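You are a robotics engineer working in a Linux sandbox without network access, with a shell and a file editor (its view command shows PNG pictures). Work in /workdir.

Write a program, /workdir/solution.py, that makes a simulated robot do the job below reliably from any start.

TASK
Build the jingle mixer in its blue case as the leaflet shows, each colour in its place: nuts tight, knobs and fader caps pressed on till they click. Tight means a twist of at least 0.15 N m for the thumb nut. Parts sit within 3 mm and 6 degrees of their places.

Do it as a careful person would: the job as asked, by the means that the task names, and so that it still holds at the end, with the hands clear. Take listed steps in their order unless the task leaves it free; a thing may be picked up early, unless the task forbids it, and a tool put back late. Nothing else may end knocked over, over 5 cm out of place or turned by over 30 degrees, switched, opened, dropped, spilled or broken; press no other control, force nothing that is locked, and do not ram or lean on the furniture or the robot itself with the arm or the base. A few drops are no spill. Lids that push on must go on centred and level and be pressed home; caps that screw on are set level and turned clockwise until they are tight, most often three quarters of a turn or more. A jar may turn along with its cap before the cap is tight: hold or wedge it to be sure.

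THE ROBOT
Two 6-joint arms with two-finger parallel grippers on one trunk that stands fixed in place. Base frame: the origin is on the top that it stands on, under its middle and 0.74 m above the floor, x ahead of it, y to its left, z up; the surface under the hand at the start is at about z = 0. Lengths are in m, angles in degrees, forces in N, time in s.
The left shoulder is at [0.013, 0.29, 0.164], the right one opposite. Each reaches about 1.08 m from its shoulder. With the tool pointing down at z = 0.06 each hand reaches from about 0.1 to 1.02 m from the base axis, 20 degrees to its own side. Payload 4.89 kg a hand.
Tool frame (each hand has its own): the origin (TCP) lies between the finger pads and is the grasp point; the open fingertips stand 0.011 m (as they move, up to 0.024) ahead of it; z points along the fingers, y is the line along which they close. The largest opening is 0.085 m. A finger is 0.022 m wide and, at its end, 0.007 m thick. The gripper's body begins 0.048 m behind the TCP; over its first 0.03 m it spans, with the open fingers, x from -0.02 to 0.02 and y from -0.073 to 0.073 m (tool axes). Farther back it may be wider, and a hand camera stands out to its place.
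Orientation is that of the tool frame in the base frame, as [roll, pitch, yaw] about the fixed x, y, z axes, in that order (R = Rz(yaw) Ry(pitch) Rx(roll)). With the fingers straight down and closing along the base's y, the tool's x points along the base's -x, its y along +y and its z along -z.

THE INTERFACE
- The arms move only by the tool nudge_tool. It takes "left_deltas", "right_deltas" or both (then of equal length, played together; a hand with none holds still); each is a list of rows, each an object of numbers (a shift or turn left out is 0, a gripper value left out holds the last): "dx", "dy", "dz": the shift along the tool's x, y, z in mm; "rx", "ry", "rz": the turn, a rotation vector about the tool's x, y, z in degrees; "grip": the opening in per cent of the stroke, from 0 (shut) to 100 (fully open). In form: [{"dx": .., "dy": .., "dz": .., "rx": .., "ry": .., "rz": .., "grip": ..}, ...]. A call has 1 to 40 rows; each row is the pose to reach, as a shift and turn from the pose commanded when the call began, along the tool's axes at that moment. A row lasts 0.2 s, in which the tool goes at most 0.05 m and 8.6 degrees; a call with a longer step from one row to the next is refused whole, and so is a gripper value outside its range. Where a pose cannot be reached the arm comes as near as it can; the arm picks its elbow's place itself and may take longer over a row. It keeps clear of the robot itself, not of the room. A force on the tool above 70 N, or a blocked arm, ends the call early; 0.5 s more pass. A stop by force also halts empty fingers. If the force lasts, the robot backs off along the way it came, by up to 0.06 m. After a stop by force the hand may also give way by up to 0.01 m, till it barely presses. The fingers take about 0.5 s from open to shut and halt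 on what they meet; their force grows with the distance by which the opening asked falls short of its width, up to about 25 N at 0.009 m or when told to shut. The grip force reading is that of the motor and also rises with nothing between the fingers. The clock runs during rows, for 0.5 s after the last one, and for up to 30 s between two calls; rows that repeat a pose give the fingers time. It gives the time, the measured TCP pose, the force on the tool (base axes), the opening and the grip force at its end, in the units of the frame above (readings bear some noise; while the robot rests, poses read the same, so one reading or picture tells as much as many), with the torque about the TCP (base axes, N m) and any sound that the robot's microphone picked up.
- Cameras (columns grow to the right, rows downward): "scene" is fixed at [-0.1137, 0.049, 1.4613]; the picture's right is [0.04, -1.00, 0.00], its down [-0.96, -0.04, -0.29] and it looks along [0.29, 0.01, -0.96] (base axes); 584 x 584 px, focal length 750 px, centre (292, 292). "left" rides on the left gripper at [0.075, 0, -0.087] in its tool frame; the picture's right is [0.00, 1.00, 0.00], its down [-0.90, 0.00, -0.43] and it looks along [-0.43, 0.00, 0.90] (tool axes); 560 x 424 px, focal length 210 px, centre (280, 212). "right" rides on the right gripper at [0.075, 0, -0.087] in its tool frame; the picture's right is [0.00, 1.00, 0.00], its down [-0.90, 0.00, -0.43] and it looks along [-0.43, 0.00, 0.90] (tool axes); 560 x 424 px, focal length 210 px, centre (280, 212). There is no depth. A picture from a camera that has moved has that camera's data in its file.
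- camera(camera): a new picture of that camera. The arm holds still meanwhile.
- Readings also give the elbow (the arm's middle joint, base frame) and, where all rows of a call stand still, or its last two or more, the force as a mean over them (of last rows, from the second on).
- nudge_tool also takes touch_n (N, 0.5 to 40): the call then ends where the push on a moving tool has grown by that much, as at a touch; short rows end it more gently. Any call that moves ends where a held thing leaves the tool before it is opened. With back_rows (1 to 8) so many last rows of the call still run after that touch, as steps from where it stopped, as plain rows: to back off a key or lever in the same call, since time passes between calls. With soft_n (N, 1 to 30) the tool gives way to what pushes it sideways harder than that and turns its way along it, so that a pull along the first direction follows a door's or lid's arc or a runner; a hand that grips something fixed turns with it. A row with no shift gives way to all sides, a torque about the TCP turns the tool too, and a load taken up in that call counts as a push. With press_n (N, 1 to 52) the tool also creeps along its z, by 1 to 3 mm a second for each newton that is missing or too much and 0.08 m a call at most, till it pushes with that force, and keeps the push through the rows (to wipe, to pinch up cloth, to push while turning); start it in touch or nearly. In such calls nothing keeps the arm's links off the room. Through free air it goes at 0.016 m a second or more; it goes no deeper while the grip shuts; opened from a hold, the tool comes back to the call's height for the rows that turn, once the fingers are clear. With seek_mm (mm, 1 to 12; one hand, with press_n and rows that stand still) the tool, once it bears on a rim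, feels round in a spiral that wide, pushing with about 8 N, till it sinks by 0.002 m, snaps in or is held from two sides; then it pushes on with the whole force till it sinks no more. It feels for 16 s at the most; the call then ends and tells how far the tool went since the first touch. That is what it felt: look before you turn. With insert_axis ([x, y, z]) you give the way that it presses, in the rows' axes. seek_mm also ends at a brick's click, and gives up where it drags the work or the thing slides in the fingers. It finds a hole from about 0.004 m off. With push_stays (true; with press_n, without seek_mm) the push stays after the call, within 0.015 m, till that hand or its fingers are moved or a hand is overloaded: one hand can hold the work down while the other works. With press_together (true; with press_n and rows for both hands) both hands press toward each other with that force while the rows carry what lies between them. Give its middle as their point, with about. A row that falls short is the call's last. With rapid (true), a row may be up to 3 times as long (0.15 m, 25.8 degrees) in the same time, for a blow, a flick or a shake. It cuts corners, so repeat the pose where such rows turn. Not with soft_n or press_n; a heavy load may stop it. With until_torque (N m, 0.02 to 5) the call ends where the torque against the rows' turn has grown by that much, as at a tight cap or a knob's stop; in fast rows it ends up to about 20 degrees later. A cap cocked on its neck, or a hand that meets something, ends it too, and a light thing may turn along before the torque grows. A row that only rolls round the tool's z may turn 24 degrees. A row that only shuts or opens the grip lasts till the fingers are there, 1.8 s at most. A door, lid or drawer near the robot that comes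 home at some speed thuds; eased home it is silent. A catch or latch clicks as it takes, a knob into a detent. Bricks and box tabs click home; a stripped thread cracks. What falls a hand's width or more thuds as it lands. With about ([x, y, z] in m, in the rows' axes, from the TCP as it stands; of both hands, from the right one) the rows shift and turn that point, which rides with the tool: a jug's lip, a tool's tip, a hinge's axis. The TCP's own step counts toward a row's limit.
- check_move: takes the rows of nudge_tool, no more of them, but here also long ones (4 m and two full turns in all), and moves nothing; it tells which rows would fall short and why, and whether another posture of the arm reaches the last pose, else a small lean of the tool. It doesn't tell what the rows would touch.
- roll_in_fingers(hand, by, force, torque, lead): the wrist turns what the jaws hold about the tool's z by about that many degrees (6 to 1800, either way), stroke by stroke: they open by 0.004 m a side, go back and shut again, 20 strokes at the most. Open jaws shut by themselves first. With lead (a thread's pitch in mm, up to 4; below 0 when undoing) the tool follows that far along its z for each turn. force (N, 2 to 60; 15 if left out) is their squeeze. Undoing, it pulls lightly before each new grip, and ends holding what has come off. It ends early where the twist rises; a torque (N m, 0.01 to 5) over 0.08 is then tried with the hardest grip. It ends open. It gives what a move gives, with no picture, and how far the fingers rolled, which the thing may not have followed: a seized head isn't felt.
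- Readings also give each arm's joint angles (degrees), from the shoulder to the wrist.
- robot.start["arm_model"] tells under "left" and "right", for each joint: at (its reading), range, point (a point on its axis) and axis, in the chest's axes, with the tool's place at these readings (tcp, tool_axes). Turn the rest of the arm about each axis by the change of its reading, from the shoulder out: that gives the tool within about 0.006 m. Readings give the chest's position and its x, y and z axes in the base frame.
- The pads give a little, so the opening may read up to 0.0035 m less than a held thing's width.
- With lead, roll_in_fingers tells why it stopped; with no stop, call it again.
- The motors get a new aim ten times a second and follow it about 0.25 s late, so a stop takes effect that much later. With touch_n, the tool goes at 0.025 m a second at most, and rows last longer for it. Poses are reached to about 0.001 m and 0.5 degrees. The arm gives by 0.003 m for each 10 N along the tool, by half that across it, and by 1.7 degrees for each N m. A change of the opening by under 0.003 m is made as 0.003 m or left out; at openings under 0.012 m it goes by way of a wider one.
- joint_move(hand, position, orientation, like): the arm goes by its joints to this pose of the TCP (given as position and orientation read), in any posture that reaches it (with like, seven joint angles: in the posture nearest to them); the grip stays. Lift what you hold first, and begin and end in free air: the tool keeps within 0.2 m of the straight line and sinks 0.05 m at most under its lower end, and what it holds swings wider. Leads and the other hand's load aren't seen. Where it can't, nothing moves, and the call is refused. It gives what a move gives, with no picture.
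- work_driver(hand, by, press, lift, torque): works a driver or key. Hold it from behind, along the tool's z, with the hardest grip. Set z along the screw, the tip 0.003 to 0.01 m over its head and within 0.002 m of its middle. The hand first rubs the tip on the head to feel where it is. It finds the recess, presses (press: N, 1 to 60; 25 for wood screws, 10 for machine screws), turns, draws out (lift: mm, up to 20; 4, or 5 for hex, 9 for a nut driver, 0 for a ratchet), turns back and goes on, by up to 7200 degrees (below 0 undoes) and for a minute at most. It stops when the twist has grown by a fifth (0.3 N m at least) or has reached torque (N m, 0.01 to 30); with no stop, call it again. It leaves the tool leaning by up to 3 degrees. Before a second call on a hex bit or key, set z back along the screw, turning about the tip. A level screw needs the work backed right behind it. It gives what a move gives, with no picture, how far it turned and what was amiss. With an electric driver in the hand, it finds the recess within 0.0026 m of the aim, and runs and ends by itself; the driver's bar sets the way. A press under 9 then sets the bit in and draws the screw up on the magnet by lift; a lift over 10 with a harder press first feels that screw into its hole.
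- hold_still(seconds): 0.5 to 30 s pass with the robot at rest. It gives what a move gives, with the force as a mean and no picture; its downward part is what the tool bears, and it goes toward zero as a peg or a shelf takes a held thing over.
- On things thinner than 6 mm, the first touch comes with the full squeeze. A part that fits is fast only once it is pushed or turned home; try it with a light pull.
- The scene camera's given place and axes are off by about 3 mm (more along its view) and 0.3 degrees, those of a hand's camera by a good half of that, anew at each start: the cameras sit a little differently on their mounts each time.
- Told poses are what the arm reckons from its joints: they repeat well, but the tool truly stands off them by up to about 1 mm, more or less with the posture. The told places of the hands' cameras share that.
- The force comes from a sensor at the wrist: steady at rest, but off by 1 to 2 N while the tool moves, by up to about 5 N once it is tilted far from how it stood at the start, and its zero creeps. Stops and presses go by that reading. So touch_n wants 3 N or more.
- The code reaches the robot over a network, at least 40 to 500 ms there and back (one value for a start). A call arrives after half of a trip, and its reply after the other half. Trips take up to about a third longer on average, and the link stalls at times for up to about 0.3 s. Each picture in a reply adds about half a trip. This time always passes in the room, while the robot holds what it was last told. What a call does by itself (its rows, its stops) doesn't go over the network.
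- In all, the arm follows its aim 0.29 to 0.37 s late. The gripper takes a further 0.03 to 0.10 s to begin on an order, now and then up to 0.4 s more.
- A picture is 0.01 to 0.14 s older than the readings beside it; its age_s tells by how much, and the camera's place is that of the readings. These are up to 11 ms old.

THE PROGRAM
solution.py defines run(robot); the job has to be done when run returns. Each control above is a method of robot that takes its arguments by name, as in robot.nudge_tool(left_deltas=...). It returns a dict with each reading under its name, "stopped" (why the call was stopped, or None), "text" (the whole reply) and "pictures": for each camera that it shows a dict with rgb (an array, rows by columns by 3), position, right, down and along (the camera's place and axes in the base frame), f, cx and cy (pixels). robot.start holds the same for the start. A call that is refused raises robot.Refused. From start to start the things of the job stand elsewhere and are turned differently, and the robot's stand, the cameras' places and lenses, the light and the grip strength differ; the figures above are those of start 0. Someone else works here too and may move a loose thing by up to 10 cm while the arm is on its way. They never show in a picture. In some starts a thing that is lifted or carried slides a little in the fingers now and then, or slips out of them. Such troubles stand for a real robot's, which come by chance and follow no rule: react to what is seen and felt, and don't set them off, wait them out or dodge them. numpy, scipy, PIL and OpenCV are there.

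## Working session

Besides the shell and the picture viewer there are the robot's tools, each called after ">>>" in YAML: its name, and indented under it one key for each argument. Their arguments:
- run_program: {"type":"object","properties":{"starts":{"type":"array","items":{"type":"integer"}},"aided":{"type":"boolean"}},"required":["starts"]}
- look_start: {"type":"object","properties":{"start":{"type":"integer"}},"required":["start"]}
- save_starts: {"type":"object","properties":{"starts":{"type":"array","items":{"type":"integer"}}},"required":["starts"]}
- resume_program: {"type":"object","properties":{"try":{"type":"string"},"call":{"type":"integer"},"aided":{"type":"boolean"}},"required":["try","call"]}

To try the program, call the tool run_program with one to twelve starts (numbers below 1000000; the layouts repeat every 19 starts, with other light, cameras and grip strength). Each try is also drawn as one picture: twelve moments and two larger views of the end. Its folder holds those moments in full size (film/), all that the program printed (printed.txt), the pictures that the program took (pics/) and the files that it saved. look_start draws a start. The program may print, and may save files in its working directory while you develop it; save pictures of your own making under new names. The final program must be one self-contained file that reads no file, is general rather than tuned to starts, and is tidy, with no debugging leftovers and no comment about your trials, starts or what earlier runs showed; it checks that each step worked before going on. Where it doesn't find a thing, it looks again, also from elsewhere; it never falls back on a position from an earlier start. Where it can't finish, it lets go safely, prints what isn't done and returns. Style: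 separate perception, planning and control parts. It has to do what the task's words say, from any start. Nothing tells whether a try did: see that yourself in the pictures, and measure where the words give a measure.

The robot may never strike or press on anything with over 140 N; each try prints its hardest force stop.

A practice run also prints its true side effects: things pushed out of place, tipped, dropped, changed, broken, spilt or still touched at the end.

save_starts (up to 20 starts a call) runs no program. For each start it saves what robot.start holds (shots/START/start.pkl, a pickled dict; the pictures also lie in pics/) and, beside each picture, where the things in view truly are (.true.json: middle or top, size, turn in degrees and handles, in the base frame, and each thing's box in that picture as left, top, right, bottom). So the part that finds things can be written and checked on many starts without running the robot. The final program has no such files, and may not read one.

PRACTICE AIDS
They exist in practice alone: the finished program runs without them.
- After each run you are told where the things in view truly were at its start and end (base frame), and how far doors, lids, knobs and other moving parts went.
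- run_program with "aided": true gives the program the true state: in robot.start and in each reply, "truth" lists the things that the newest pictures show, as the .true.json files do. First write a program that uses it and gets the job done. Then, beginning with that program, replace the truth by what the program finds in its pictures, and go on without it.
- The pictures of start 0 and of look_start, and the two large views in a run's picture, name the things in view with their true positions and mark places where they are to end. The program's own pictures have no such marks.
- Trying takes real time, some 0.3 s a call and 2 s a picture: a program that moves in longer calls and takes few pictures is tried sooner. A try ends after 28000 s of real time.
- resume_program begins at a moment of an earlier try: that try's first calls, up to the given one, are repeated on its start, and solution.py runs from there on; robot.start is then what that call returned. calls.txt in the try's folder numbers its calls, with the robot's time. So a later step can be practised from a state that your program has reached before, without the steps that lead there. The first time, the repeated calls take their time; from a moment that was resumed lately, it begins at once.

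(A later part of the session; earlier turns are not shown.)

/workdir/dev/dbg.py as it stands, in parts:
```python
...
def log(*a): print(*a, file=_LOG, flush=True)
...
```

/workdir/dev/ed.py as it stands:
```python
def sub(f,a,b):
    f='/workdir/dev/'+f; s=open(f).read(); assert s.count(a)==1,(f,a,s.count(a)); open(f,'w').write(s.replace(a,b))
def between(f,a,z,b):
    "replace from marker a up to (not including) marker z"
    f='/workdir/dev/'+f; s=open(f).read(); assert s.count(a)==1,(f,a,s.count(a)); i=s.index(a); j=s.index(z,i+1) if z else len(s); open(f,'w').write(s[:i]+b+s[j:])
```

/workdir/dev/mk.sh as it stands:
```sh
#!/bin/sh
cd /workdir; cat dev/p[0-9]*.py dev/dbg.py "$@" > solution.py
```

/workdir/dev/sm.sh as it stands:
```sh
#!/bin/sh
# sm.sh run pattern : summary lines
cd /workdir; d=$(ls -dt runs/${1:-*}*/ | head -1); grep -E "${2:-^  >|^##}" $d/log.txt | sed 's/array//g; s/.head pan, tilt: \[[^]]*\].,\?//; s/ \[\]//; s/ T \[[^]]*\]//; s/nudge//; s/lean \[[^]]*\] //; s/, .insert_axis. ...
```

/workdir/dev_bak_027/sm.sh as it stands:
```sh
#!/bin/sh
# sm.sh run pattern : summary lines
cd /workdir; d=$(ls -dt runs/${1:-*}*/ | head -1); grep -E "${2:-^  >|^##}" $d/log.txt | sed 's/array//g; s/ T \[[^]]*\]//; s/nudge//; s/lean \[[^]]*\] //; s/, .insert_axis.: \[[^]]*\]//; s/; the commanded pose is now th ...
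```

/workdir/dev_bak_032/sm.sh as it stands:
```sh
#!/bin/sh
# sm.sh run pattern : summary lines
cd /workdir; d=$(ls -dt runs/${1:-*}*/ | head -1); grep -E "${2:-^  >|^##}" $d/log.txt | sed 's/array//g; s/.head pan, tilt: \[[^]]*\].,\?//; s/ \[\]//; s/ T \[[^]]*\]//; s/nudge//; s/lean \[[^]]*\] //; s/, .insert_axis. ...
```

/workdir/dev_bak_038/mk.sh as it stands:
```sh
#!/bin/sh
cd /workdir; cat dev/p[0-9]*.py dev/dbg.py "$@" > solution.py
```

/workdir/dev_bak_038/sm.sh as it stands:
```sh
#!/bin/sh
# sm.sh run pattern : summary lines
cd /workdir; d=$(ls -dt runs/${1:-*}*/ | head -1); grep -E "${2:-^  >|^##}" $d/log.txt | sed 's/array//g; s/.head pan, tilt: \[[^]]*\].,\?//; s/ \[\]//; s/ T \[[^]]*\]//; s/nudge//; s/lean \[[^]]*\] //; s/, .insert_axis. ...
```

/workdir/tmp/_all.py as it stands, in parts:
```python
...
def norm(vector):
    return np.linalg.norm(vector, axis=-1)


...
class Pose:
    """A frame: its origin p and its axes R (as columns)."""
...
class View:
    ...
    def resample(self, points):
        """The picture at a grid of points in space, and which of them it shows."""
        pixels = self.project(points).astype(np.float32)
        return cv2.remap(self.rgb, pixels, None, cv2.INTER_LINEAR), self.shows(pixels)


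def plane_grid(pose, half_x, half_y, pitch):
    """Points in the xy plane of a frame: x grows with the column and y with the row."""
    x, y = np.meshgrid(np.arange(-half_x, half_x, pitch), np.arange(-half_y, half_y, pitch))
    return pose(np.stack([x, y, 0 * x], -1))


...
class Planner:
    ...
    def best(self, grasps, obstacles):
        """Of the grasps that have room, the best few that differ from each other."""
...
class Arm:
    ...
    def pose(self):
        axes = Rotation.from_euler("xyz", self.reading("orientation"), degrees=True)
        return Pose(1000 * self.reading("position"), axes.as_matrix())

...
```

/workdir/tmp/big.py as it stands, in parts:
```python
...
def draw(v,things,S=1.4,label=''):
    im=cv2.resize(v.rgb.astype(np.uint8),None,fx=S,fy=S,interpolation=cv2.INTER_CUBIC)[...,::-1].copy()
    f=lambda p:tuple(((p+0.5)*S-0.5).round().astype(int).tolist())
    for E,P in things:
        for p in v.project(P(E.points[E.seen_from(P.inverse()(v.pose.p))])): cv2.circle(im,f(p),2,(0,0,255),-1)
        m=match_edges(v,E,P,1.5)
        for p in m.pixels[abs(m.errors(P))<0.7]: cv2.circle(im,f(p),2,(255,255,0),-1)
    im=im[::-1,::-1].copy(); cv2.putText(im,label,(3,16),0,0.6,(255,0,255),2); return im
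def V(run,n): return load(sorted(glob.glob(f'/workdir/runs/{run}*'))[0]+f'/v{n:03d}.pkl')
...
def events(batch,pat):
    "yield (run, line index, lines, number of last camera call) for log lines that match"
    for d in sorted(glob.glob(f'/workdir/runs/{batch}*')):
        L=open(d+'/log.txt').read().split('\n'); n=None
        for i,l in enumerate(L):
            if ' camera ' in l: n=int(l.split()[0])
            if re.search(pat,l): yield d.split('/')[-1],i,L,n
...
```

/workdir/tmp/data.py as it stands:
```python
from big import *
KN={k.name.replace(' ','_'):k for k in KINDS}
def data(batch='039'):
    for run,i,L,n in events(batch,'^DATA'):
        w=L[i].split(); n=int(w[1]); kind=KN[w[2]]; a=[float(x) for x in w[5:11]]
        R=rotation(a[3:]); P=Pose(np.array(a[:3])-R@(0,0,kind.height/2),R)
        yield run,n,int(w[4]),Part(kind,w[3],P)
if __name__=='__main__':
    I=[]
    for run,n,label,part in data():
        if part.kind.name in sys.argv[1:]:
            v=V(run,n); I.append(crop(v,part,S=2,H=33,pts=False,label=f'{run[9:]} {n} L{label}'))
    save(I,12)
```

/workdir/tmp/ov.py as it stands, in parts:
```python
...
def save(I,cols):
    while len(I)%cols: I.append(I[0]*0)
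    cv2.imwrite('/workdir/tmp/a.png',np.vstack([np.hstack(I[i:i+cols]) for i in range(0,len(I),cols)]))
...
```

>>> run_program:
  starts: [131,132,133,134,135,136]
  aided: true

```text
start 131: the program ran to its end; ended at 1249 s after 651 calls; force stops 0; side effects: none; picture: runs/040_start131/film.png
truly, at the start (base frame, m): circuit board middle [0.321, 0.399, 0.032], turned -92.0 degrees; front panel middle [0.589, 0.382, 0.029], turned -113.0 degrees; green jingle pad middle [0.428, -0.288, 0.015], turned 174.0 degrees; orange jingle pad middle [0.435, -0.144, 0.015], turned -90.0 degrees; purple jingle pad middle [0.435, -0.336, 0.015], turned -90.0 degrees; white jingle pad middle [0.435, -0.208, 0.015], turned -90.0 degrees; thumb nut middle [0.379, -0.183, 0.011], turned 140.0 degrees; thumb nut middle [0.515, -0.315, 0.007], turned -116.0 degrees; thumb nut middle [0.366, -0.256, 0.011], turned -64.0 degrees; thumb nut middle [0.375, -0.336, 0.011], turned -90.0 degrees; red knob middle [0.318, -0.14, 0.014], turned -90.0 degrees; red knob middle [0.318, -0.29, 0.014], turned -90.0 degrees; blue knob middle [0.318, -0.24, 0.014], turned -90.0 degrees; blue knob middle [0.266, -0.188, 0.014], turned 119.0 degrees; yellow knob middle [0.318, -0.19, 0.014], turned -90.0 degrees; yellow knob middle [0.318, -0.34, 0.014], turned -90.0 degrees
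truly, at the end (base frame, m): circuit board middle [0.319, 0.06, 0.036], turned -89.0 degrees; front panel middle [0.318, 0.06, 0.047], turned -90.0 degrees; green jingle pad middle [0.315, 0.02, 0.034], turned 0.0 degrees; orange jingle pad middle [0.316, -0.022, 0.034], turned -180.0 degrees; purple jingle pad middle [0.273, 0.02, 0.034], turned -90.0 degrees; white jingle pad middle [0.274, -0.022, 0.034], turned -180.0 degrees; thumb nut middle [0.252, -0.057, 0.044], turned -111.0 degrees; thumb nut middle [0.385, 0.177, 0.044], turned -85.0 degrees; thumb nut middle [0.251, 0.177, 0.044], turned 4.0 degrees; thumb nut middle [0.386, -0.057, 0.044], turned -154.0 degrees; red knob middle [0.328, 0.14, 0.048], turned -44.0 degrees; red knob middle [0.368, 0.141, 0.048], turned -49.0 degrees; blue knob middle [0.329, 0.102, 0.048], turned -65.0 degrees; blue knob middle [0.369, 0.103, 0.048], turned 156.0 degrees; yellow knob middle [0.369, 0.065, 0.048], turned -64.0 degrees; yellow knob middle [0.329, 0.064, 0.048], turned -111.0 degrees
DROP pad [ 428. -287.   38.] [('green jingle pad', [0.421, -0.285, 0.019], 98)]
  regrasp pad 0
  regrasp pad 40
DROP thumb nut [ 379. -183.   31.] []
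Setback: the nut did not go on its stud.
DROP knob [ 318. -140.   34.] [('red knob', [0.314, -0.123, 0.014], 180)]
  regrasp knob -57
  regrasp knob -57
  regrasp fader cap -42
DROP fader cap [ 151. -294.   30.] []
  regrasp fader cap -42
  regrasp fader cap -15
The mixer is built.

start 132: the program ran to its end; ended at 1284 s after 677 calls; force stops 0; side effects: none; picture: runs/040_start132/film.png
truly, at the start (base frame, m): circuit board middle [0.271, 0.382, 0.032], turned -91.0 degrees; front panel middle [0.553, 0.383, 0.027], turned -106.0 degrees; green jingle pad middle [0.373, -0.26, 0.015], turned -167.0 degrees; orange jingle pad middle [0.385, -0.144, 0.015], turned -90.0 degrees; purple jingle pad middle [0.385, -0.336, 0.015], turned -90.0 degrees; white jingle pad middle [0.403, -0.082, 0.011], turned -9.0 degrees; thumb nut middle [0.303, -0.121, 0.011], turned 14.0 degrees; thumb nut middle [0.387, -0.189, 0.011], turned 163.0 degrees; thumb nut middle [0.325, -0.272, 0.011], turned -90.0 degrees; thumb nut middle [0.325, -0.336, 0.011], turned -90.0 degrees; red knob middle [0.458, -0.273, 0.01], turned 137.0 degrees; red knob middle [0.274, -0.304, 0.014], turned 157.0 degrees; blue knob middle [0.268, -0.24, 0.014], turned -90.0 degrees; yellow knob middle [0.316, -0.221, 0.014], turned 105.0 degrees; yellow knob middle [0.268, -0.34, 0.014], turned -90.0 degrees; red fader cap middle [0.214, -0.299, 0.012], turned -106.0 degrees
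truly, at the end (base frame, m): circuit board middle [0.271, 0.06, 0.036], turned -90.0 degrees; front panel middle [0.27, 0.059, 0.047], turned -90.0 degrees; green jingle pad middle [0.267, 0.02, 0.034], turned 0.0 degrees; orange jingle pad middle [0.267, -0.022, 0.034], turned 90.0 degrees; purple jingle pad middle [0.225, 0.02, 0.034], turned -90.0 degrees; white jingle pad middle [0.225, -0.022, 0.034], turned 180.0 degrees; thumb nut middle [0.203, -0.057, 0.044], turned 7.0 degrees; thumb nut middle [0.337, 0.176, 0.044], turned 157.0 degrees; thumb nut middle [0.203, 0.177, 0.044], turned -41.0 degrees; thumb nut middle [0.337, -0.058, 0.044], turned -78.0 degrees; red knob middle [0.321, 0.14, 0.048], turned 177.0 degrees; red knob middle [0.281, 0.14, 0.048], turned 72.0 degrees; blue knob middle [0.281, 0.102, 0.048], turned -61.0 degrees; blue knob middle [0.321, 0.102, 0.048], turned -60.0 degrees; yellow knob middle [0.321, 0.064, 0.048], turned 135.0 degrees; yellow knob middle [0.281, 0.064, 0.048], turned -61.0 degrees
DROP pad [ 374. -261.   38.] [('green jingle pad', [0.369, -0.266, 0.019], 98)]
  regrasp pad 0
  regrasp pad 40
DROP thumb nut [ 388. -190.   32.] []
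Setback: the right arm was stopped: stopped in row 12 (right hand): the held thing left the tool; the commanded pose is now the measured one.
  regrasp thumb nut 0
  regrasp knob 0
DROP knob [ 281. -301.   34.] [('red knob', [0.413, -0.24, 0.014], 90)]
  regrasp knob 0
  regrasp knob -57
  regrasp knob -15
  regrasp fader cap -15
DROP fader cap [ 219. -290.   35.] []
  regrasp fader cap 15
  regrasp fader cap 0
  regrasp fader cap -30
The mixer is built.

start 133: the program ran to its end; ended at 1196 s after 693 calls; force stops 0; side effects: none; picture: runs/040_start133/film.png
truly, at the start (base frame, m): circuit board middle [0.265, 0.425, 0.032], turned -90.0 degrees; front panel middle [0.522, 0.444, 0.029], turned 133.0 degrees; green jingle pad middle [0.371, -0.208, 0.015], turned -90.0 degrees; orange jingle pad middle [0.371, -0.08, 0.015], turned -90.0 degrees; purple jingle pad middle [0.371, -0.272, 0.015], turned -90.0 degrees; white jingle pad middle [0.371, -0.144, 0.015], turned -90.0 degrees; thumb nut middle [0.311, -0.08, 0.011], turned -90.0 degrees; thumb nut middle [0.311, -0.144, 0.011], turned -90.0 degrees; thumb nut middle [0.434, -0.179, 0.007], turned -92.0 degrees; thumb nut middle [0.311, -0.272, 0.011], turned -90.0 degrees; red knob middle [0.265, -0.101, 0.014], turned -126.0 degrees; red knob middle [0.454, -0.237, 0.01], turned -6.0 degrees; blue knob middle [0.275, -0.192, 0.014], turned 16.0 degrees; blue knob middle [0.111, -0.119, 0.01], turned 51.0 degrees; yellow knob middle [0.268, -0.235, 0.014], turned -116.0 degrees; yellow knob middle [0.254, -0.276, 0.014], turned -90.0 degrees
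truly, at the end (base frame, m): circuit board middle [0.269, 0.108, 0.036], turned -90.0 degrees; front panel middle [0.271, 0.108, 0.047], turned -90.0 degrees; green jingle pad middle [0.266, 0.068, 0.034], turned -90.0 degrees; orange jingle pad middle [0.266, 0.026, 0.034], turned 180.0 degrees; purple jingle pad middle [0.223, 0.068, 0.034], turned -90.0 degrees; white jingle pad middle [0.224, 0.026, 0.034], turned 180.0 degrees; thumb nut middle [0.204, 0.226, 0.044], turned -9.0 degrees; thumb nut middle [0.337, -0.009, 0.044], turned -94.0 degrees; thumb nut middle [0.338, 0.225, 0.044], turned -86.0 degrees; thumb nut middle [0.203, -0.008, 0.044], turned 39.0 degrees; red knob middle [0.28, 0.188, 0.048], turned -111.0 degrees; red knob middle [0.32, 0.188, 0.048], turned 39.0 degrees; blue knob middle [0.28, 0.15, 0.048], turned 46.0 degrees; blue knob middle [0.32, 0.15, 0.048], turned 74.0 degrees; yellow knob middle [0.319, 0.112, 0.048], turned -110.0 degrees; yellow knob middle [0.279, 0.112, 0.048], turned -64.0 degrees
DROP pad [ 372. -208.   38.] [('green jingle pad', [0.327, -0.214, 0.019], 98)]
  regrasp pad -57
DROP thumb nut [ 311. -144.   32.] []
DROP knob [ 265. -102.   34.] [('red knob', [0.385, -0.094, 0.014], 90)]
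  regrasp knob 0
  regrasp knob -57
  regrasp knob 0
  regrasp knob -57
  regrasp knob 40
  regrasp knob 0
  regrasp fader cap -15
DROP fader cap [ 117. -230.   31.] []
  regrasp fader cap 15
  regrasp fader cap 40
The mixer is built.

start 134: the program ran to its end; ended at 1032 s after 617 calls; force stops 0; side effects: none; picture: runs/040_start134/film.png
truly, at the start (base frame, m): circuit board middle [0.334, 0.431, 0.032], turned -86.0 degrees; front panel middle [0.593, 0.41, 0.027], turned -4.0 degrees; green jingle pad middle [0.435, -0.222, 0.015], turned -90.0 degrees; orange jingle pad middle [0.439, -0.033, 0.011], turned 0.0 degrees; purple jingle pad middle [0.435, -0.286, 0.015], turned -90.0 degrees; white jingle pad middle [0.435, -0.158, 0.015], turned -90.0 degrees; thumb nut middle [0.375, -0.094, 0.011], turned -90.0 degrees; thumb nut middle [0.335, -0.071, 0.011], turned -16.0 degrees; thumb nut middle [0.373, -0.203, 0.011], turned 170.0 degrees; thumb nut middle [0.375, -0.286, 0.011], turned -90.0 degrees; red knob middle [0.485, -0.106, 0.01], turned 69.0 degrees; red knob middle [0.336, -0.218, 0.014], turned 89.0 degrees; blue knob middle [0.508, -0.258, 0.01], turned -171.0 degrees; blue knob middle [0.248, -0.127, 0.014], turned 29.0 degrees; yellow knob middle [0.318, -0.14, 0.014], turned -90.0 degrees; yellow knob middle [0.318, -0.29, 0.014], turned -90.0 degrees
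truly, at the end (base frame, m): circuit board middle [0.32, 0.109, 0.036], turned -90.0 degrees; front panel middle [0.321, 0.109, 0.047], turned -90.0 degrees; green jingle pad middle [0.316, 0.068, 0.034], turned -179.0 degrees; orange jingle pad middle [0.317, 0.027, 0.034], turned -180.0 degrees; purple jingle pad middle [0.275, 0.069, 0.034], turned -90.0 degrees; white jingle pad middle [0.275, 0.027, 0.034], turned -180.0 degrees; thumb nut middle [0.388, -0.008, 0.044], turned -72.0 degrees; thumb nut middle [0.253, 0.226, 0.044], turned -29.0 degrees; thumb nut middle [0.387, 0.226, 0.044], turned 172.0 degrees; thumb nut middle [0.254, -0.008, 0.044], turned 32.0 degrees; red knob middle [0.37, 0.189, 0.048], turned 119.0 degrees; red knob middle [0.33, 0.189, 0.048], turned 21.0 degrees; blue knob middle [0.33, 0.151, 0.048], turned -147.0 degrees; blue knob middle [0.37, 0.151, 0.048], turned 68.0 degrees; yellow knob middle [0.37, 0.113, 0.048], turned -65.0 degrees; yellow knob middle [0.33, 0.113, 0.048], turned -45.0 degrees
DROP pad [ 436. -222.   38.] []
DROP thumb nut [376. -94.  32.] []
DROP knob [ 336. -218.   34.] [('red knob', [0.425, -0.201, 0.014], 87)]
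  regrasp knob 0
  regrasp knob -57
  regrasp fader cap 0
DROP fader cap [ 206. -214.   28.] []
  regrasp fader cap 40
  regrasp fader cap -42
The mixer is built.

start 135: the program ran to its end; ended at 1393 s after 812 calls; force stops 0; side effects: none; picture: runs/040_start135/film.png
truly, at the start (base frame, m): circuit board middle [0.315, 0.425, 0.032], turned -90.0 degrees; front panel middle [0.562, 0.428, 0.029], turned -7.0 degrees; green jingle pad middle [0.376, -0.229, 0.015], turned 50.0 degrees; orange jingle pad middle [0.45, -0.108, 0.015], turned -20.0 degrees; purple jingle pad middle [0.435, -0.286, 0.015], turned -90.0 degrees; white jingle pad middle [0.32, -0.24, 0.015], turned -93.0 degrees; thumb nut middle [0.375, -0.094, 0.011], turned -90.0 degrees; thumb nut middle [0.36, -0.162, 0.011], turned -94.0 degrees; thumb nut middle [0.463, -0.041, 0.007], turned 134.0 degrees; thumb nut middle [0.375, -0.286, 0.011], turned -90.0 degrees; red knob middle [0.318, -0.09, 0.014], turned -90.0 degrees; red knob middle [0.429, -0.223, 0.014], turned -73.0 degrees; blue knob middle [0.318, -0.19, 0.014], turned -90.0 degrees; blue knob middle [0.184, -0.108, 0.01], turned -20.0 degrees; yellow knob middle [0.492, -0.265, 0.01], turned -71.0 degrees; yellow knob middle [0.318, -0.29, 0.014], turned -90.0 degrees
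truly, at the end (base frame, m): circuit board middle [0.319, 0.11, 0.036], turned -90.0 degrees; front panel middle [0.319, 0.109, 0.047], turned -90.0 degrees; green jingle pad middle [0.315, 0.07, 0.034], turned 0.0 degrees; orange jingle pad middle [0.316, 0.029, 0.034], turned -90.0 degrees; purple jingle pad middle [0.273, 0.071, 0.034], turned -90.0 degrees; white jingle pad middle [0.273, 0.028, 0.034], turned -180.0 degrees; thumb nut middle [0.386, 0.226, 0.044], turned -133.0 degrees; thumb nut middle [0.252, 0.226, 0.044], turned -27.0 degrees; thumb nut middle [0.386, -0.008, 0.044], turned 55.0 degrees; thumb nut middle [0.252, -0.008, 0.044], turned -80.0 degrees; red knob middle [0.329, 0.19, 0.048], turned -88.0 degrees; red knob middle [0.369, 0.19, 0.048], turned -28.0 degrees; blue knob middle [0.369, 0.152, 0.048], turned -64.0 degrees; blue knob middle [0.329, 0.152, 0.048], turned 12.0 degrees; yellow knob middle [0.329, 0.114, 0.048], turned -26.0 degrees; yellow knob middle [0.369, 0.114, 0.048], turned -45.0 degrees
DROP pad [ 376. -229.   37.] [('green jingle pad', [0.37, -0.232, 0.019], 98)]
  regrasp pad 0
  regrasp pad 40
DROP thumb nut [375. -93.  32.] []
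DROP knob [317. -90.  34.] [('red knob', [0.301, -0.088, 0.014], 180)]
  regrasp knob -57
  regrasp knob 40
  regrasp fader cap -42
DROP fader cap [ 105. -286.   30.] []
Setback: no red fader cap was found.
Setback: no red fader cap was found.
Setback: no red fader cap was found.
Setback: no red fader cap was found.
Setback: no red fader cap was found.
Setback: no red fader cap was found.
Stopped, because no red fader cap was found. Not done: the fader caps.

start 136: the program ran to its end; ended at 1245 s after 711 calls; force stops 0; side effects: none; picture: runs/040_start136/film.png
truly, at the start (base frame, m): circuit board middle [0.326, 0.386, 0.032], turned -91.0 degrees; front panel middle [0.521, 0.383, 0.029], turned -91.0 degrees; green jingle pad middle [0.435, -0.272, 0.015], turned -90.0 degrees; orange jingle pad middle [0.435, -0.144, 0.015], turned -90.0 degrees; purple jingle pad middle [0.435, -0.336, 0.015], turned -90.0 degrees; white jingle pad middle [0.506, -0.27, 0.011], turned -141.0 degrees; thumb nut middle [0.375, -0.144, 0.011], turned -90.0 degrees; thumb nut middle [0.428, -0.197, 0.011], turned -124.0 degrees; thumb nut middle [0.375, -0.272, 0.011], turned -90.0 degrees; thumb nut middle [0.375, -0.336, 0.011], turned -90.0 degrees; blue knob middle [0.373, -0.206, 0.014], turned -24.0 degrees; blue knob middle [0.2, -0.068, 0.01], turned -62.0 degrees; yellow knob middle [0.318, -0.34, 0.014], turned -90.0 degrees; red fader cap middle [0.206, -0.277, 0.008], turned 99.0 degrees; blue fader cap middle [0.158, -0.14, 0.008], turned -174.0 degrees; mixer leaflet middle [0.595, 0.001, 0.133], turned -92.0 degrees
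truly, at the end (base frame, m): circuit board middle [0.321, 0.06, 0.036], turned -90.0 degrees; front panel middle [0.321, 0.059, 0.047], turned -90.0 degrees; green jingle pad middle [0.316, 0.02, 0.034], turned 180.0 degrees; orange jingle pad middle [0.317, -0.021, 0.034], turned 180.0 degrees; purple jingle pad middle [0.274, 0.021, 0.034], turned 90.0 degrees; white jingle pad middle [0.275, -0.021, 0.034], turned 90.0 degrees; thumb nut middle [0.387, -0.057, 0.044], turned -153.0 degrees; thumb nut middle [0.387, 0.177, 0.044], turned -90.0 degrees; thumb nut middle [0.253, 0.177, 0.044], turned -30.0 degrees; thumb nut middle [0.253, -0.057, 0.044], turned -89.0 degrees; red knob middle [0.331, 0.14, 0.048], turned 151.0 degrees; red knob middle [0.371, 0.14, 0.048], turned 20.0 degrees; blue knob middle [0.331, 0.102, 0.048], turned 6.0 degrees; blue knob middle [0.371, 0.102, 0.048], turned -31.0 degrees; yellow knob middle [0.371, 0.064, 0.048], turned -62.0 degrees; yellow knob middle [0.331, 0.064, 0.048], turned -45.0 degrees
DROP pad [ 435. -271.   38.] []
DROP thumb nut [ 376. -144.   31.] []
Setback: the right arm was stopped: stopped in row 6 (right hand): the held thing left the tool; the commanded pose is now the measured one.
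Setback: the nut did not go on its stud.
DROP knob [ 318. -141.   34.] [('red knob', [0.338, -0.128, 0.014], 180)]
  regrasp knob 0
  regrasp knob -57
Setback: the fingers met something beside the knob.
  regrasp knob -57
  regrasp knob 0
  regrasp knob -57
  regrasp knob -57
  regrasp fader cap -15
DROP fader cap [ 207. -277.   32.] []
  regrasp fader cap -57
  regrasp fader cap -57
  regrasp fader cap -30
The mixer is built.
```

```bash
cd /workdir; cat > dev/cx.sh <<'EOF'
#!/bin/sh
# cx.sh run pattern before after [width]
grep -E -B$3 -A$4 "$2" /workdir/runs/$1/log.txt | grep -v " check " | sed 's/array//g; s/.head pan, tilt: \[[^]]*\].,\?//; s/ \[\]//; s/ T \[[^]]*\]//; s/nudge//; s/, .insert_axis.: \[[^]]*\]//; s/; the commanded pose is now the measured one//; s/ tilt 0.00//; s/  */ /g' | cut -c1-${5:-190}
EOF
chmod +x dev/cx.sh; dev/cx.sh 040_start131 "did not go on its" 8 0 260;  dev/cx.sh 040_start136 "did not go on its" 8 0 260; dev/cx.sh 040_start135 "^## DROP fader" 5 0; dev/sm.sh 040_start133 "approach.*red', 'knob" 200;  dev/sm.sh 040_start136 "approach.*red', 'knob" 200
```

```text
323 camera right
 > held_shift ('thumb nut', ([-0.36, 0. , 28. ]), 2.0, [(([-0.4, -0.5, 2.7]), 0)])
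 > note_deck (True, '[318.5 59.6 0. ] yaw -89.87')
324 t626/729 r [385.1 176.5 80.1] yaw 45.1 lean [ 0.1 -0.4] F [-0.5, 1.3, -0.1] w 24.4 30.8 
325 t628/733 r {'touch_n': 4.5} [385.3 176.9 73.1] yaw 45.1 lean [ 0.1 -0.4] F [0.5, 1.8, -2.5] w 24.4 31.7 ['stop 6 (right hand): TOUCH']
 > offer (45.1, ([-0. , 0.35, 7.8 ]))
326 t630/738 r {'press_n': 8} [385.3 177. 73. ] yaw 45.1 lean [ 0.1 -0.4] F [-1.5, -0.4, 6.3] w 24.4 31.5 
327 t635/747 r {'press_n': 8, 'seek_mm': 3} [385.2 176.4 72.6] yaw 45.3 lean [0.6 0.8] F [-0.1, 1.6, 0.6] w 23.9 32.1 ['the right tool went since the first touch: [-0.0001, -0.0003, -0.0005]', 'stop 3 (right hand): it sank and bears again, or is held from two 
## Setback: the nut did not go on its stud.
309 camera right
 > held_shift ('thumb nut', ([ 0.12, 0. , 28.2 ]), 2.0, [(([ 0.5, -0.4, 1.9]), 0)])
 > note_deck (True, '[321. 59.1 0. ] yaw -89.92')
310 t534/653 r [387.4 176.5 80.7] yaw 45.2 lean [-0.1 0.1] F [-0.3, -0.2, -0.2] w 24.0 42.6 
311 t536/656 r {'touch_n': 4.5} [387.6 176.6 73.5] yaw 45.2 lean [-0.1 0.1] F [-0.6, -0.7, 0.4] w 24.0 43.1 ['stop 6 (right hand): TOUCH']
 > offer (45.3, ([ 0.25, -0.14, 8. ]))
312 t538/658 r {'press_n': 8} [387.6 176.6 73.5] yaw 45.2 lean [-0.1 0.1] F [-1.8, -2.6, 7.3] w 24.0 43.1 
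313 t544/669 r {'press_n': 8, 'seek_mm': 3} [387.4 176.5 73.2] yaw 44.7 lean [0.4 0.4] F [-0.2, 0.1, 0.6] w 24.0 43.1 ['the right tool went since the first touch: [-0.0002, -0.0001, -0.0002]', 'stop 3 (right hand): it sank and bears again, or is held from two 
## Setback: the nut did not go on its stud.
554 t1022/1193 r [ 144.3 -285.4 84.7] yaw 52.6 lean [-30.3 -39.4] F [2.0, -0.7, 1.5] w 24.0 40.6 
555 t1023/1194 r [ 144.3 -285.3 84.7] yaw 52.6 lean [-30.3 -39.4] F [2.5, -1.0, 1.4] w 60.5 0.0 
556 t1026/1196 r hold_ {'seconds': 2} [ 144.3 -285.3 84.7] yaw 52.6 lean [-30.3 -39.4] F [2.3, -1.0, 1.5] w 60.5 0.0 
557 camera right
## DROP fader cap [ 105. -286. 30.]
 > approach ('red', 'knob', '[ 264.7 -101.3 4. ] yaw 0.00', 1.0, True, [('red knob', [0.265, -0.101], -126.0, 0, [0.004, 0.023])])
 > approach ('red', 'knob', '[ 453.6 -237.4 0. ] yaw 0.00', 1.0, True, [('red knob', [0.454, -0.237], -6.0, 0, [0.0, 0.019])])
 > approach ('red', 'knob', '[376.5 -90.9 13.8] yaw 159.96 tilt 90.00', 1.0, False, [('red knob', [0.385, -0.094], -110.0, 90, [0.001, 0.026])])
 > approach ('red', 'knob', '[330.8 -96.7 14. ] yaw 159.45 tilt 90.00', 1.0, False, [('red knob', [0.339, -0.099], -110.0, 90, [0.001, 0.026])])
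 > approach ('red', 'knob', '[ 341.3 -100.1 22.7] yaw 180.00 tilt 180.00', 0.97, False, [('red knob', [0.34, -0.1], -42.0, 180, [0.004, 0.023])])
 > approach ('red', 'knob', '[ 341.3 -101. 23. ] yaw 15.00 tilt 180.00', 0.97, False, [('red knob', [0.34, -0.1], -60.0, 180, [0.004, 0.023])])
 > approach ('red', 'knob', '[ 322.8 -110.8 14. ] yaw 98.72 tilt 90.00', 0.94, False, [('red knob', [0.32, -0.101], -165.0, 87, [0.0, 0.027])])
 > approach ('red', 'knob', '[319.9 -99.9 4. ] yaw 0.00', 1.0, True, [('red knob', [0.32, -0.099], 173.0, 0, [0.004, 0.023])])
 > approach ('red', 'knob', '[ 318.1 -140.2 4. ] yaw 0.00', 1.0, True, [('red knob', [0.318, -0.14], -90.0, 0, [0.004, 0.023])])
 > approach ('red', 'knob', '[ 279.7 -257.5 4. ] yaw 0.00', 1.0, True, [('red knob', [0.28, -0.258], -26.0, 0, [0.004, 0.023])])
 > approach ('red', 'knob', '[ 338.4 -126.5 22.7] yaw 180.00 tilt 180.00', 0.88, False, [('red knob', [0.338, -0.128], 88.0, 180, [0.004, 0.023])])
 > approach ('red', 'knob', '[ 301.7 -181.1 22.7] yaw 180.00 tilt 180.00', 0.97, False, [('red knob', [0.301, -0.182], 87.0, 180, [0.004, 0.023])])
 > approach ('red', 'knob', '[ 306. -188.9 14. ] yaw -114.86 tilt 90.00', 0.97, False, [('red knob', [0.301, -0.181], 31.0, 90, [0.001, 0.026])])
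 > approach ('red', 'knob', '[ 295.9 -172.6 13.8] yaw 122.53 tilt 90.00', 0.97, False, [('red knob', [0.301, -0.181], 31.0, 90, [0.001, 0.026])])
 > approach ('red', 'knob', '[ 301. -198.8 22.7] yaw 180.00 tilt 180.00', 0.94, False, [('red knob', [0.3, -0.199], 56.0, 180, [0.004, 0.023])])
 > approach ('red', 'knob', '[ 300.4 -199.9 22.7] yaw 180.00 tilt 180.00', 0.94, False, [('red knob', [0.3, -0.2], 56.0, 180, [0.004, 0.023])])
 > approach ('red', 'knob', '[ 310.1 -203.7 14. ] yaw 33.53 tilt 90.00', 1.0, False, [('red knob', [0.301, -0.199], 60.0, 90, [0.001, 0.026])])
 > approach ('red', 'knob', '[ 300. -199.6 4. ] yaw 0.00', 1.0, True, [('red knob', [0.3, -0.2], 76.0, 0, [0.004, 0.023])])
```

View /workdir/runs/040_start135/film.png

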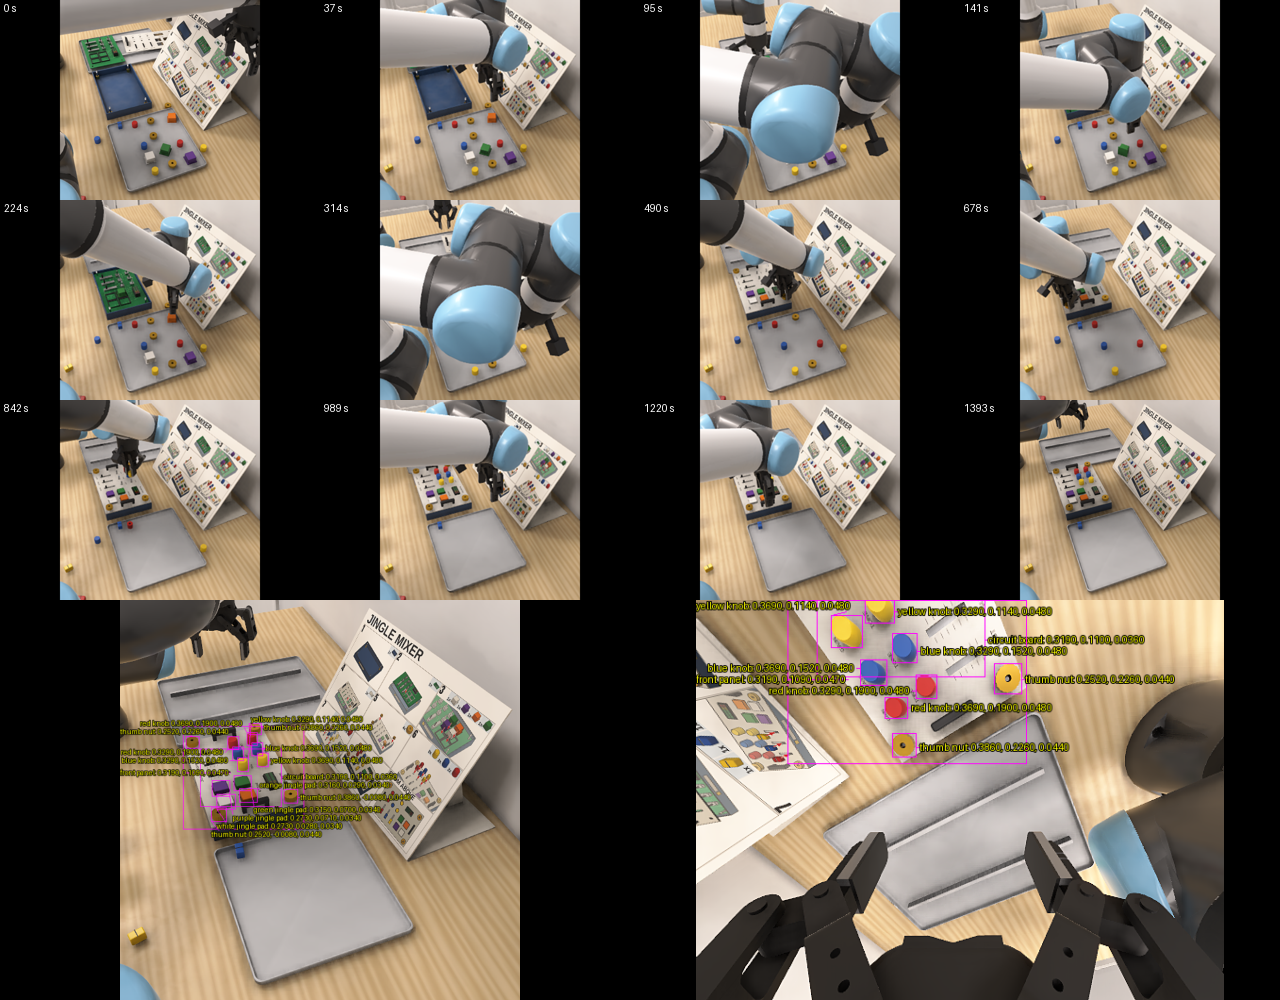

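```bash
cd /workdir; cat > tmp/t58.py <<'EOF'
from data import *
run='040_start135'; ns=[n for r,i,L,n in events(run,' camera right') if n>=557][:9]
I=[draw(V(run,n),[],0.9,str(n)) for n in ns]; save(I,3)
EOF
PYTHONPATH=$PYTHONPATH:/workdir/tmp python tmp/t58.py
```

```text
(no output)
```

View /workdir/tmp/a.png

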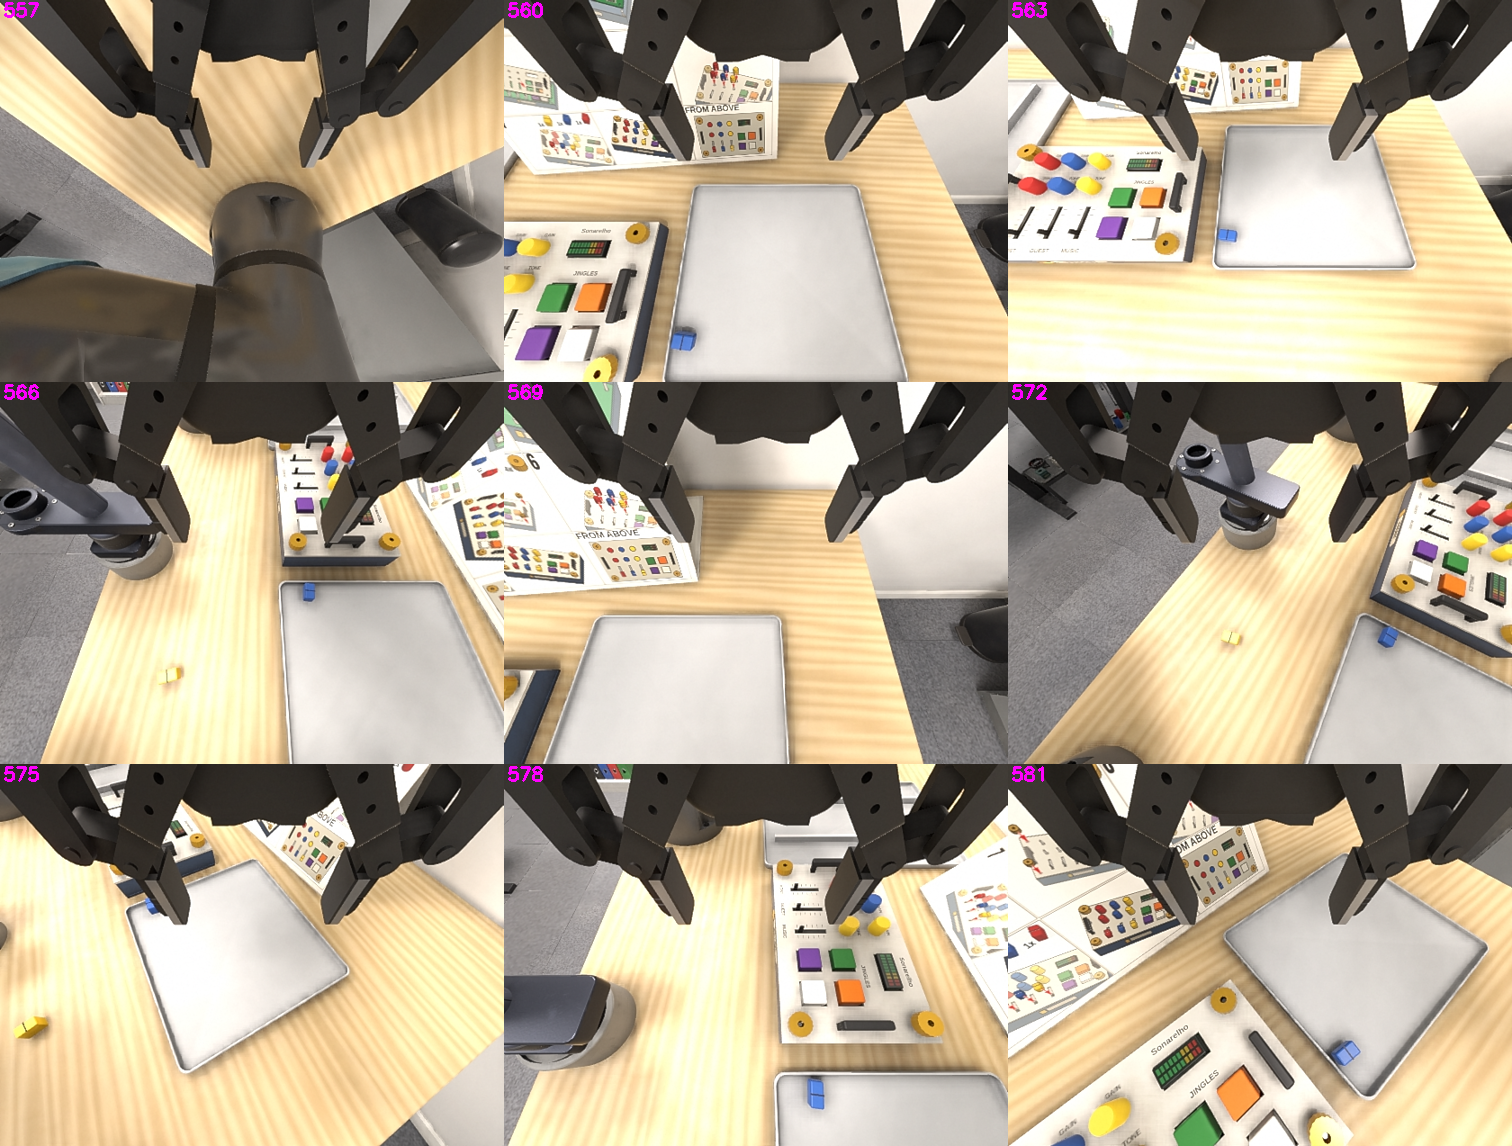

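```bash
cd /workdir; cat > tmp/t59.py <<'EOF'
from data import *
run='040_start135'; ns=[n for r,i,L,n in events(run,' camera right') if n>557][:13]
g=plane_grid(Pose((300,-100,8)),400,500,2.0); cov=np.zeros(g.shape[:2]); best=np.full(g.shape[:2],1e9); im=np.zeros(g.shape)
for n in ns:
    v=V(run,n); a,s=v.resample(g); d=norm(g-v.pose.p); s=cv2.erode(s.astype(np.uint8),np.ones((13,13)))>0; s&=d<400; cov+=s
    m=s&(d<best); im[m]=a[m]; best[m]=d[m]
c=cv2.applyColorMap((cov.clip(0,4)*60).astype(np.uint8),cv2.COLORMAP_JET)
o=np.hstack([im[...,::-1].astype(np.uint8),c])[::-1].copy()
for y in range(-600,400,100): cv2.putText(o,str(y),(0,int(500-(y+600)/2)),0,0.4,(255,0,255))
for x in range(0,700,100): cv2.putText(o,str(x),(int((x+100)/2),10),0,0.4,(255,0,255)); cv2.putText(o,str(x),(400+int((x+100)/2),10),0,0.4,(255,0,255))
cv2.imwrite('/workdir/tmp/a.png',o)
EOF
PYTHONPATH=$PYTHONPATH:/workdir/tmp python tmp/t59.py
```

```text
(no output)
```

View /workdir/tmp/a.png

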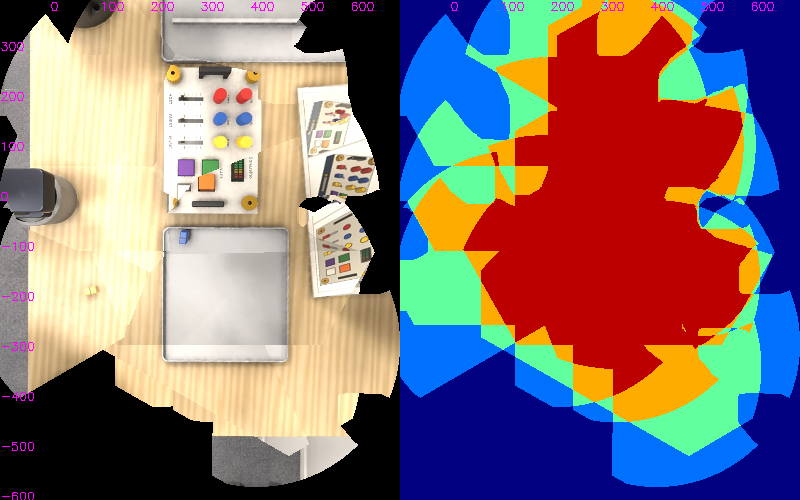

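```bash
cd /workdir; cat > dev/e_.py <<'EOF'
from ed import *
f='p4b_skills.py'
between(f,'PART_VIEWPOINTS = [','NUT_OPENING = ','''PART_VIEWPOINTS = [((90, -270, 200), 0), ((-30, -230, 190), 0), ((-130, -200, 190), 90),
                   ((170, -400, 200), 0), ((-220, -230, 200), 120), ((30, -380, 170), 60), ((0, -440, 170), 180),
                   ((-110, -60, 170), 90), ((70, -170, 150), -40), ((-80, -260, 150), 160), ((20, -260, 140), 90),
                   ((30, 0, 170), 0), ((-110, 110, 170), 90), ((30, 180, 200), 60)]
''')
EOF
cd dev; python e_.py; cd ..; dev/mk.sh; python -c "import ast;ast.parse(open('solution.py').read())"; cat dev/p[0-9]*.py | awk 'length>120' ; rm -rf dev_bak_040; cp -r dev dev_bak_040; df -h /workdir | tail -1
```

```text
/dev/vda        252G  9.7G   72G  12% /
```

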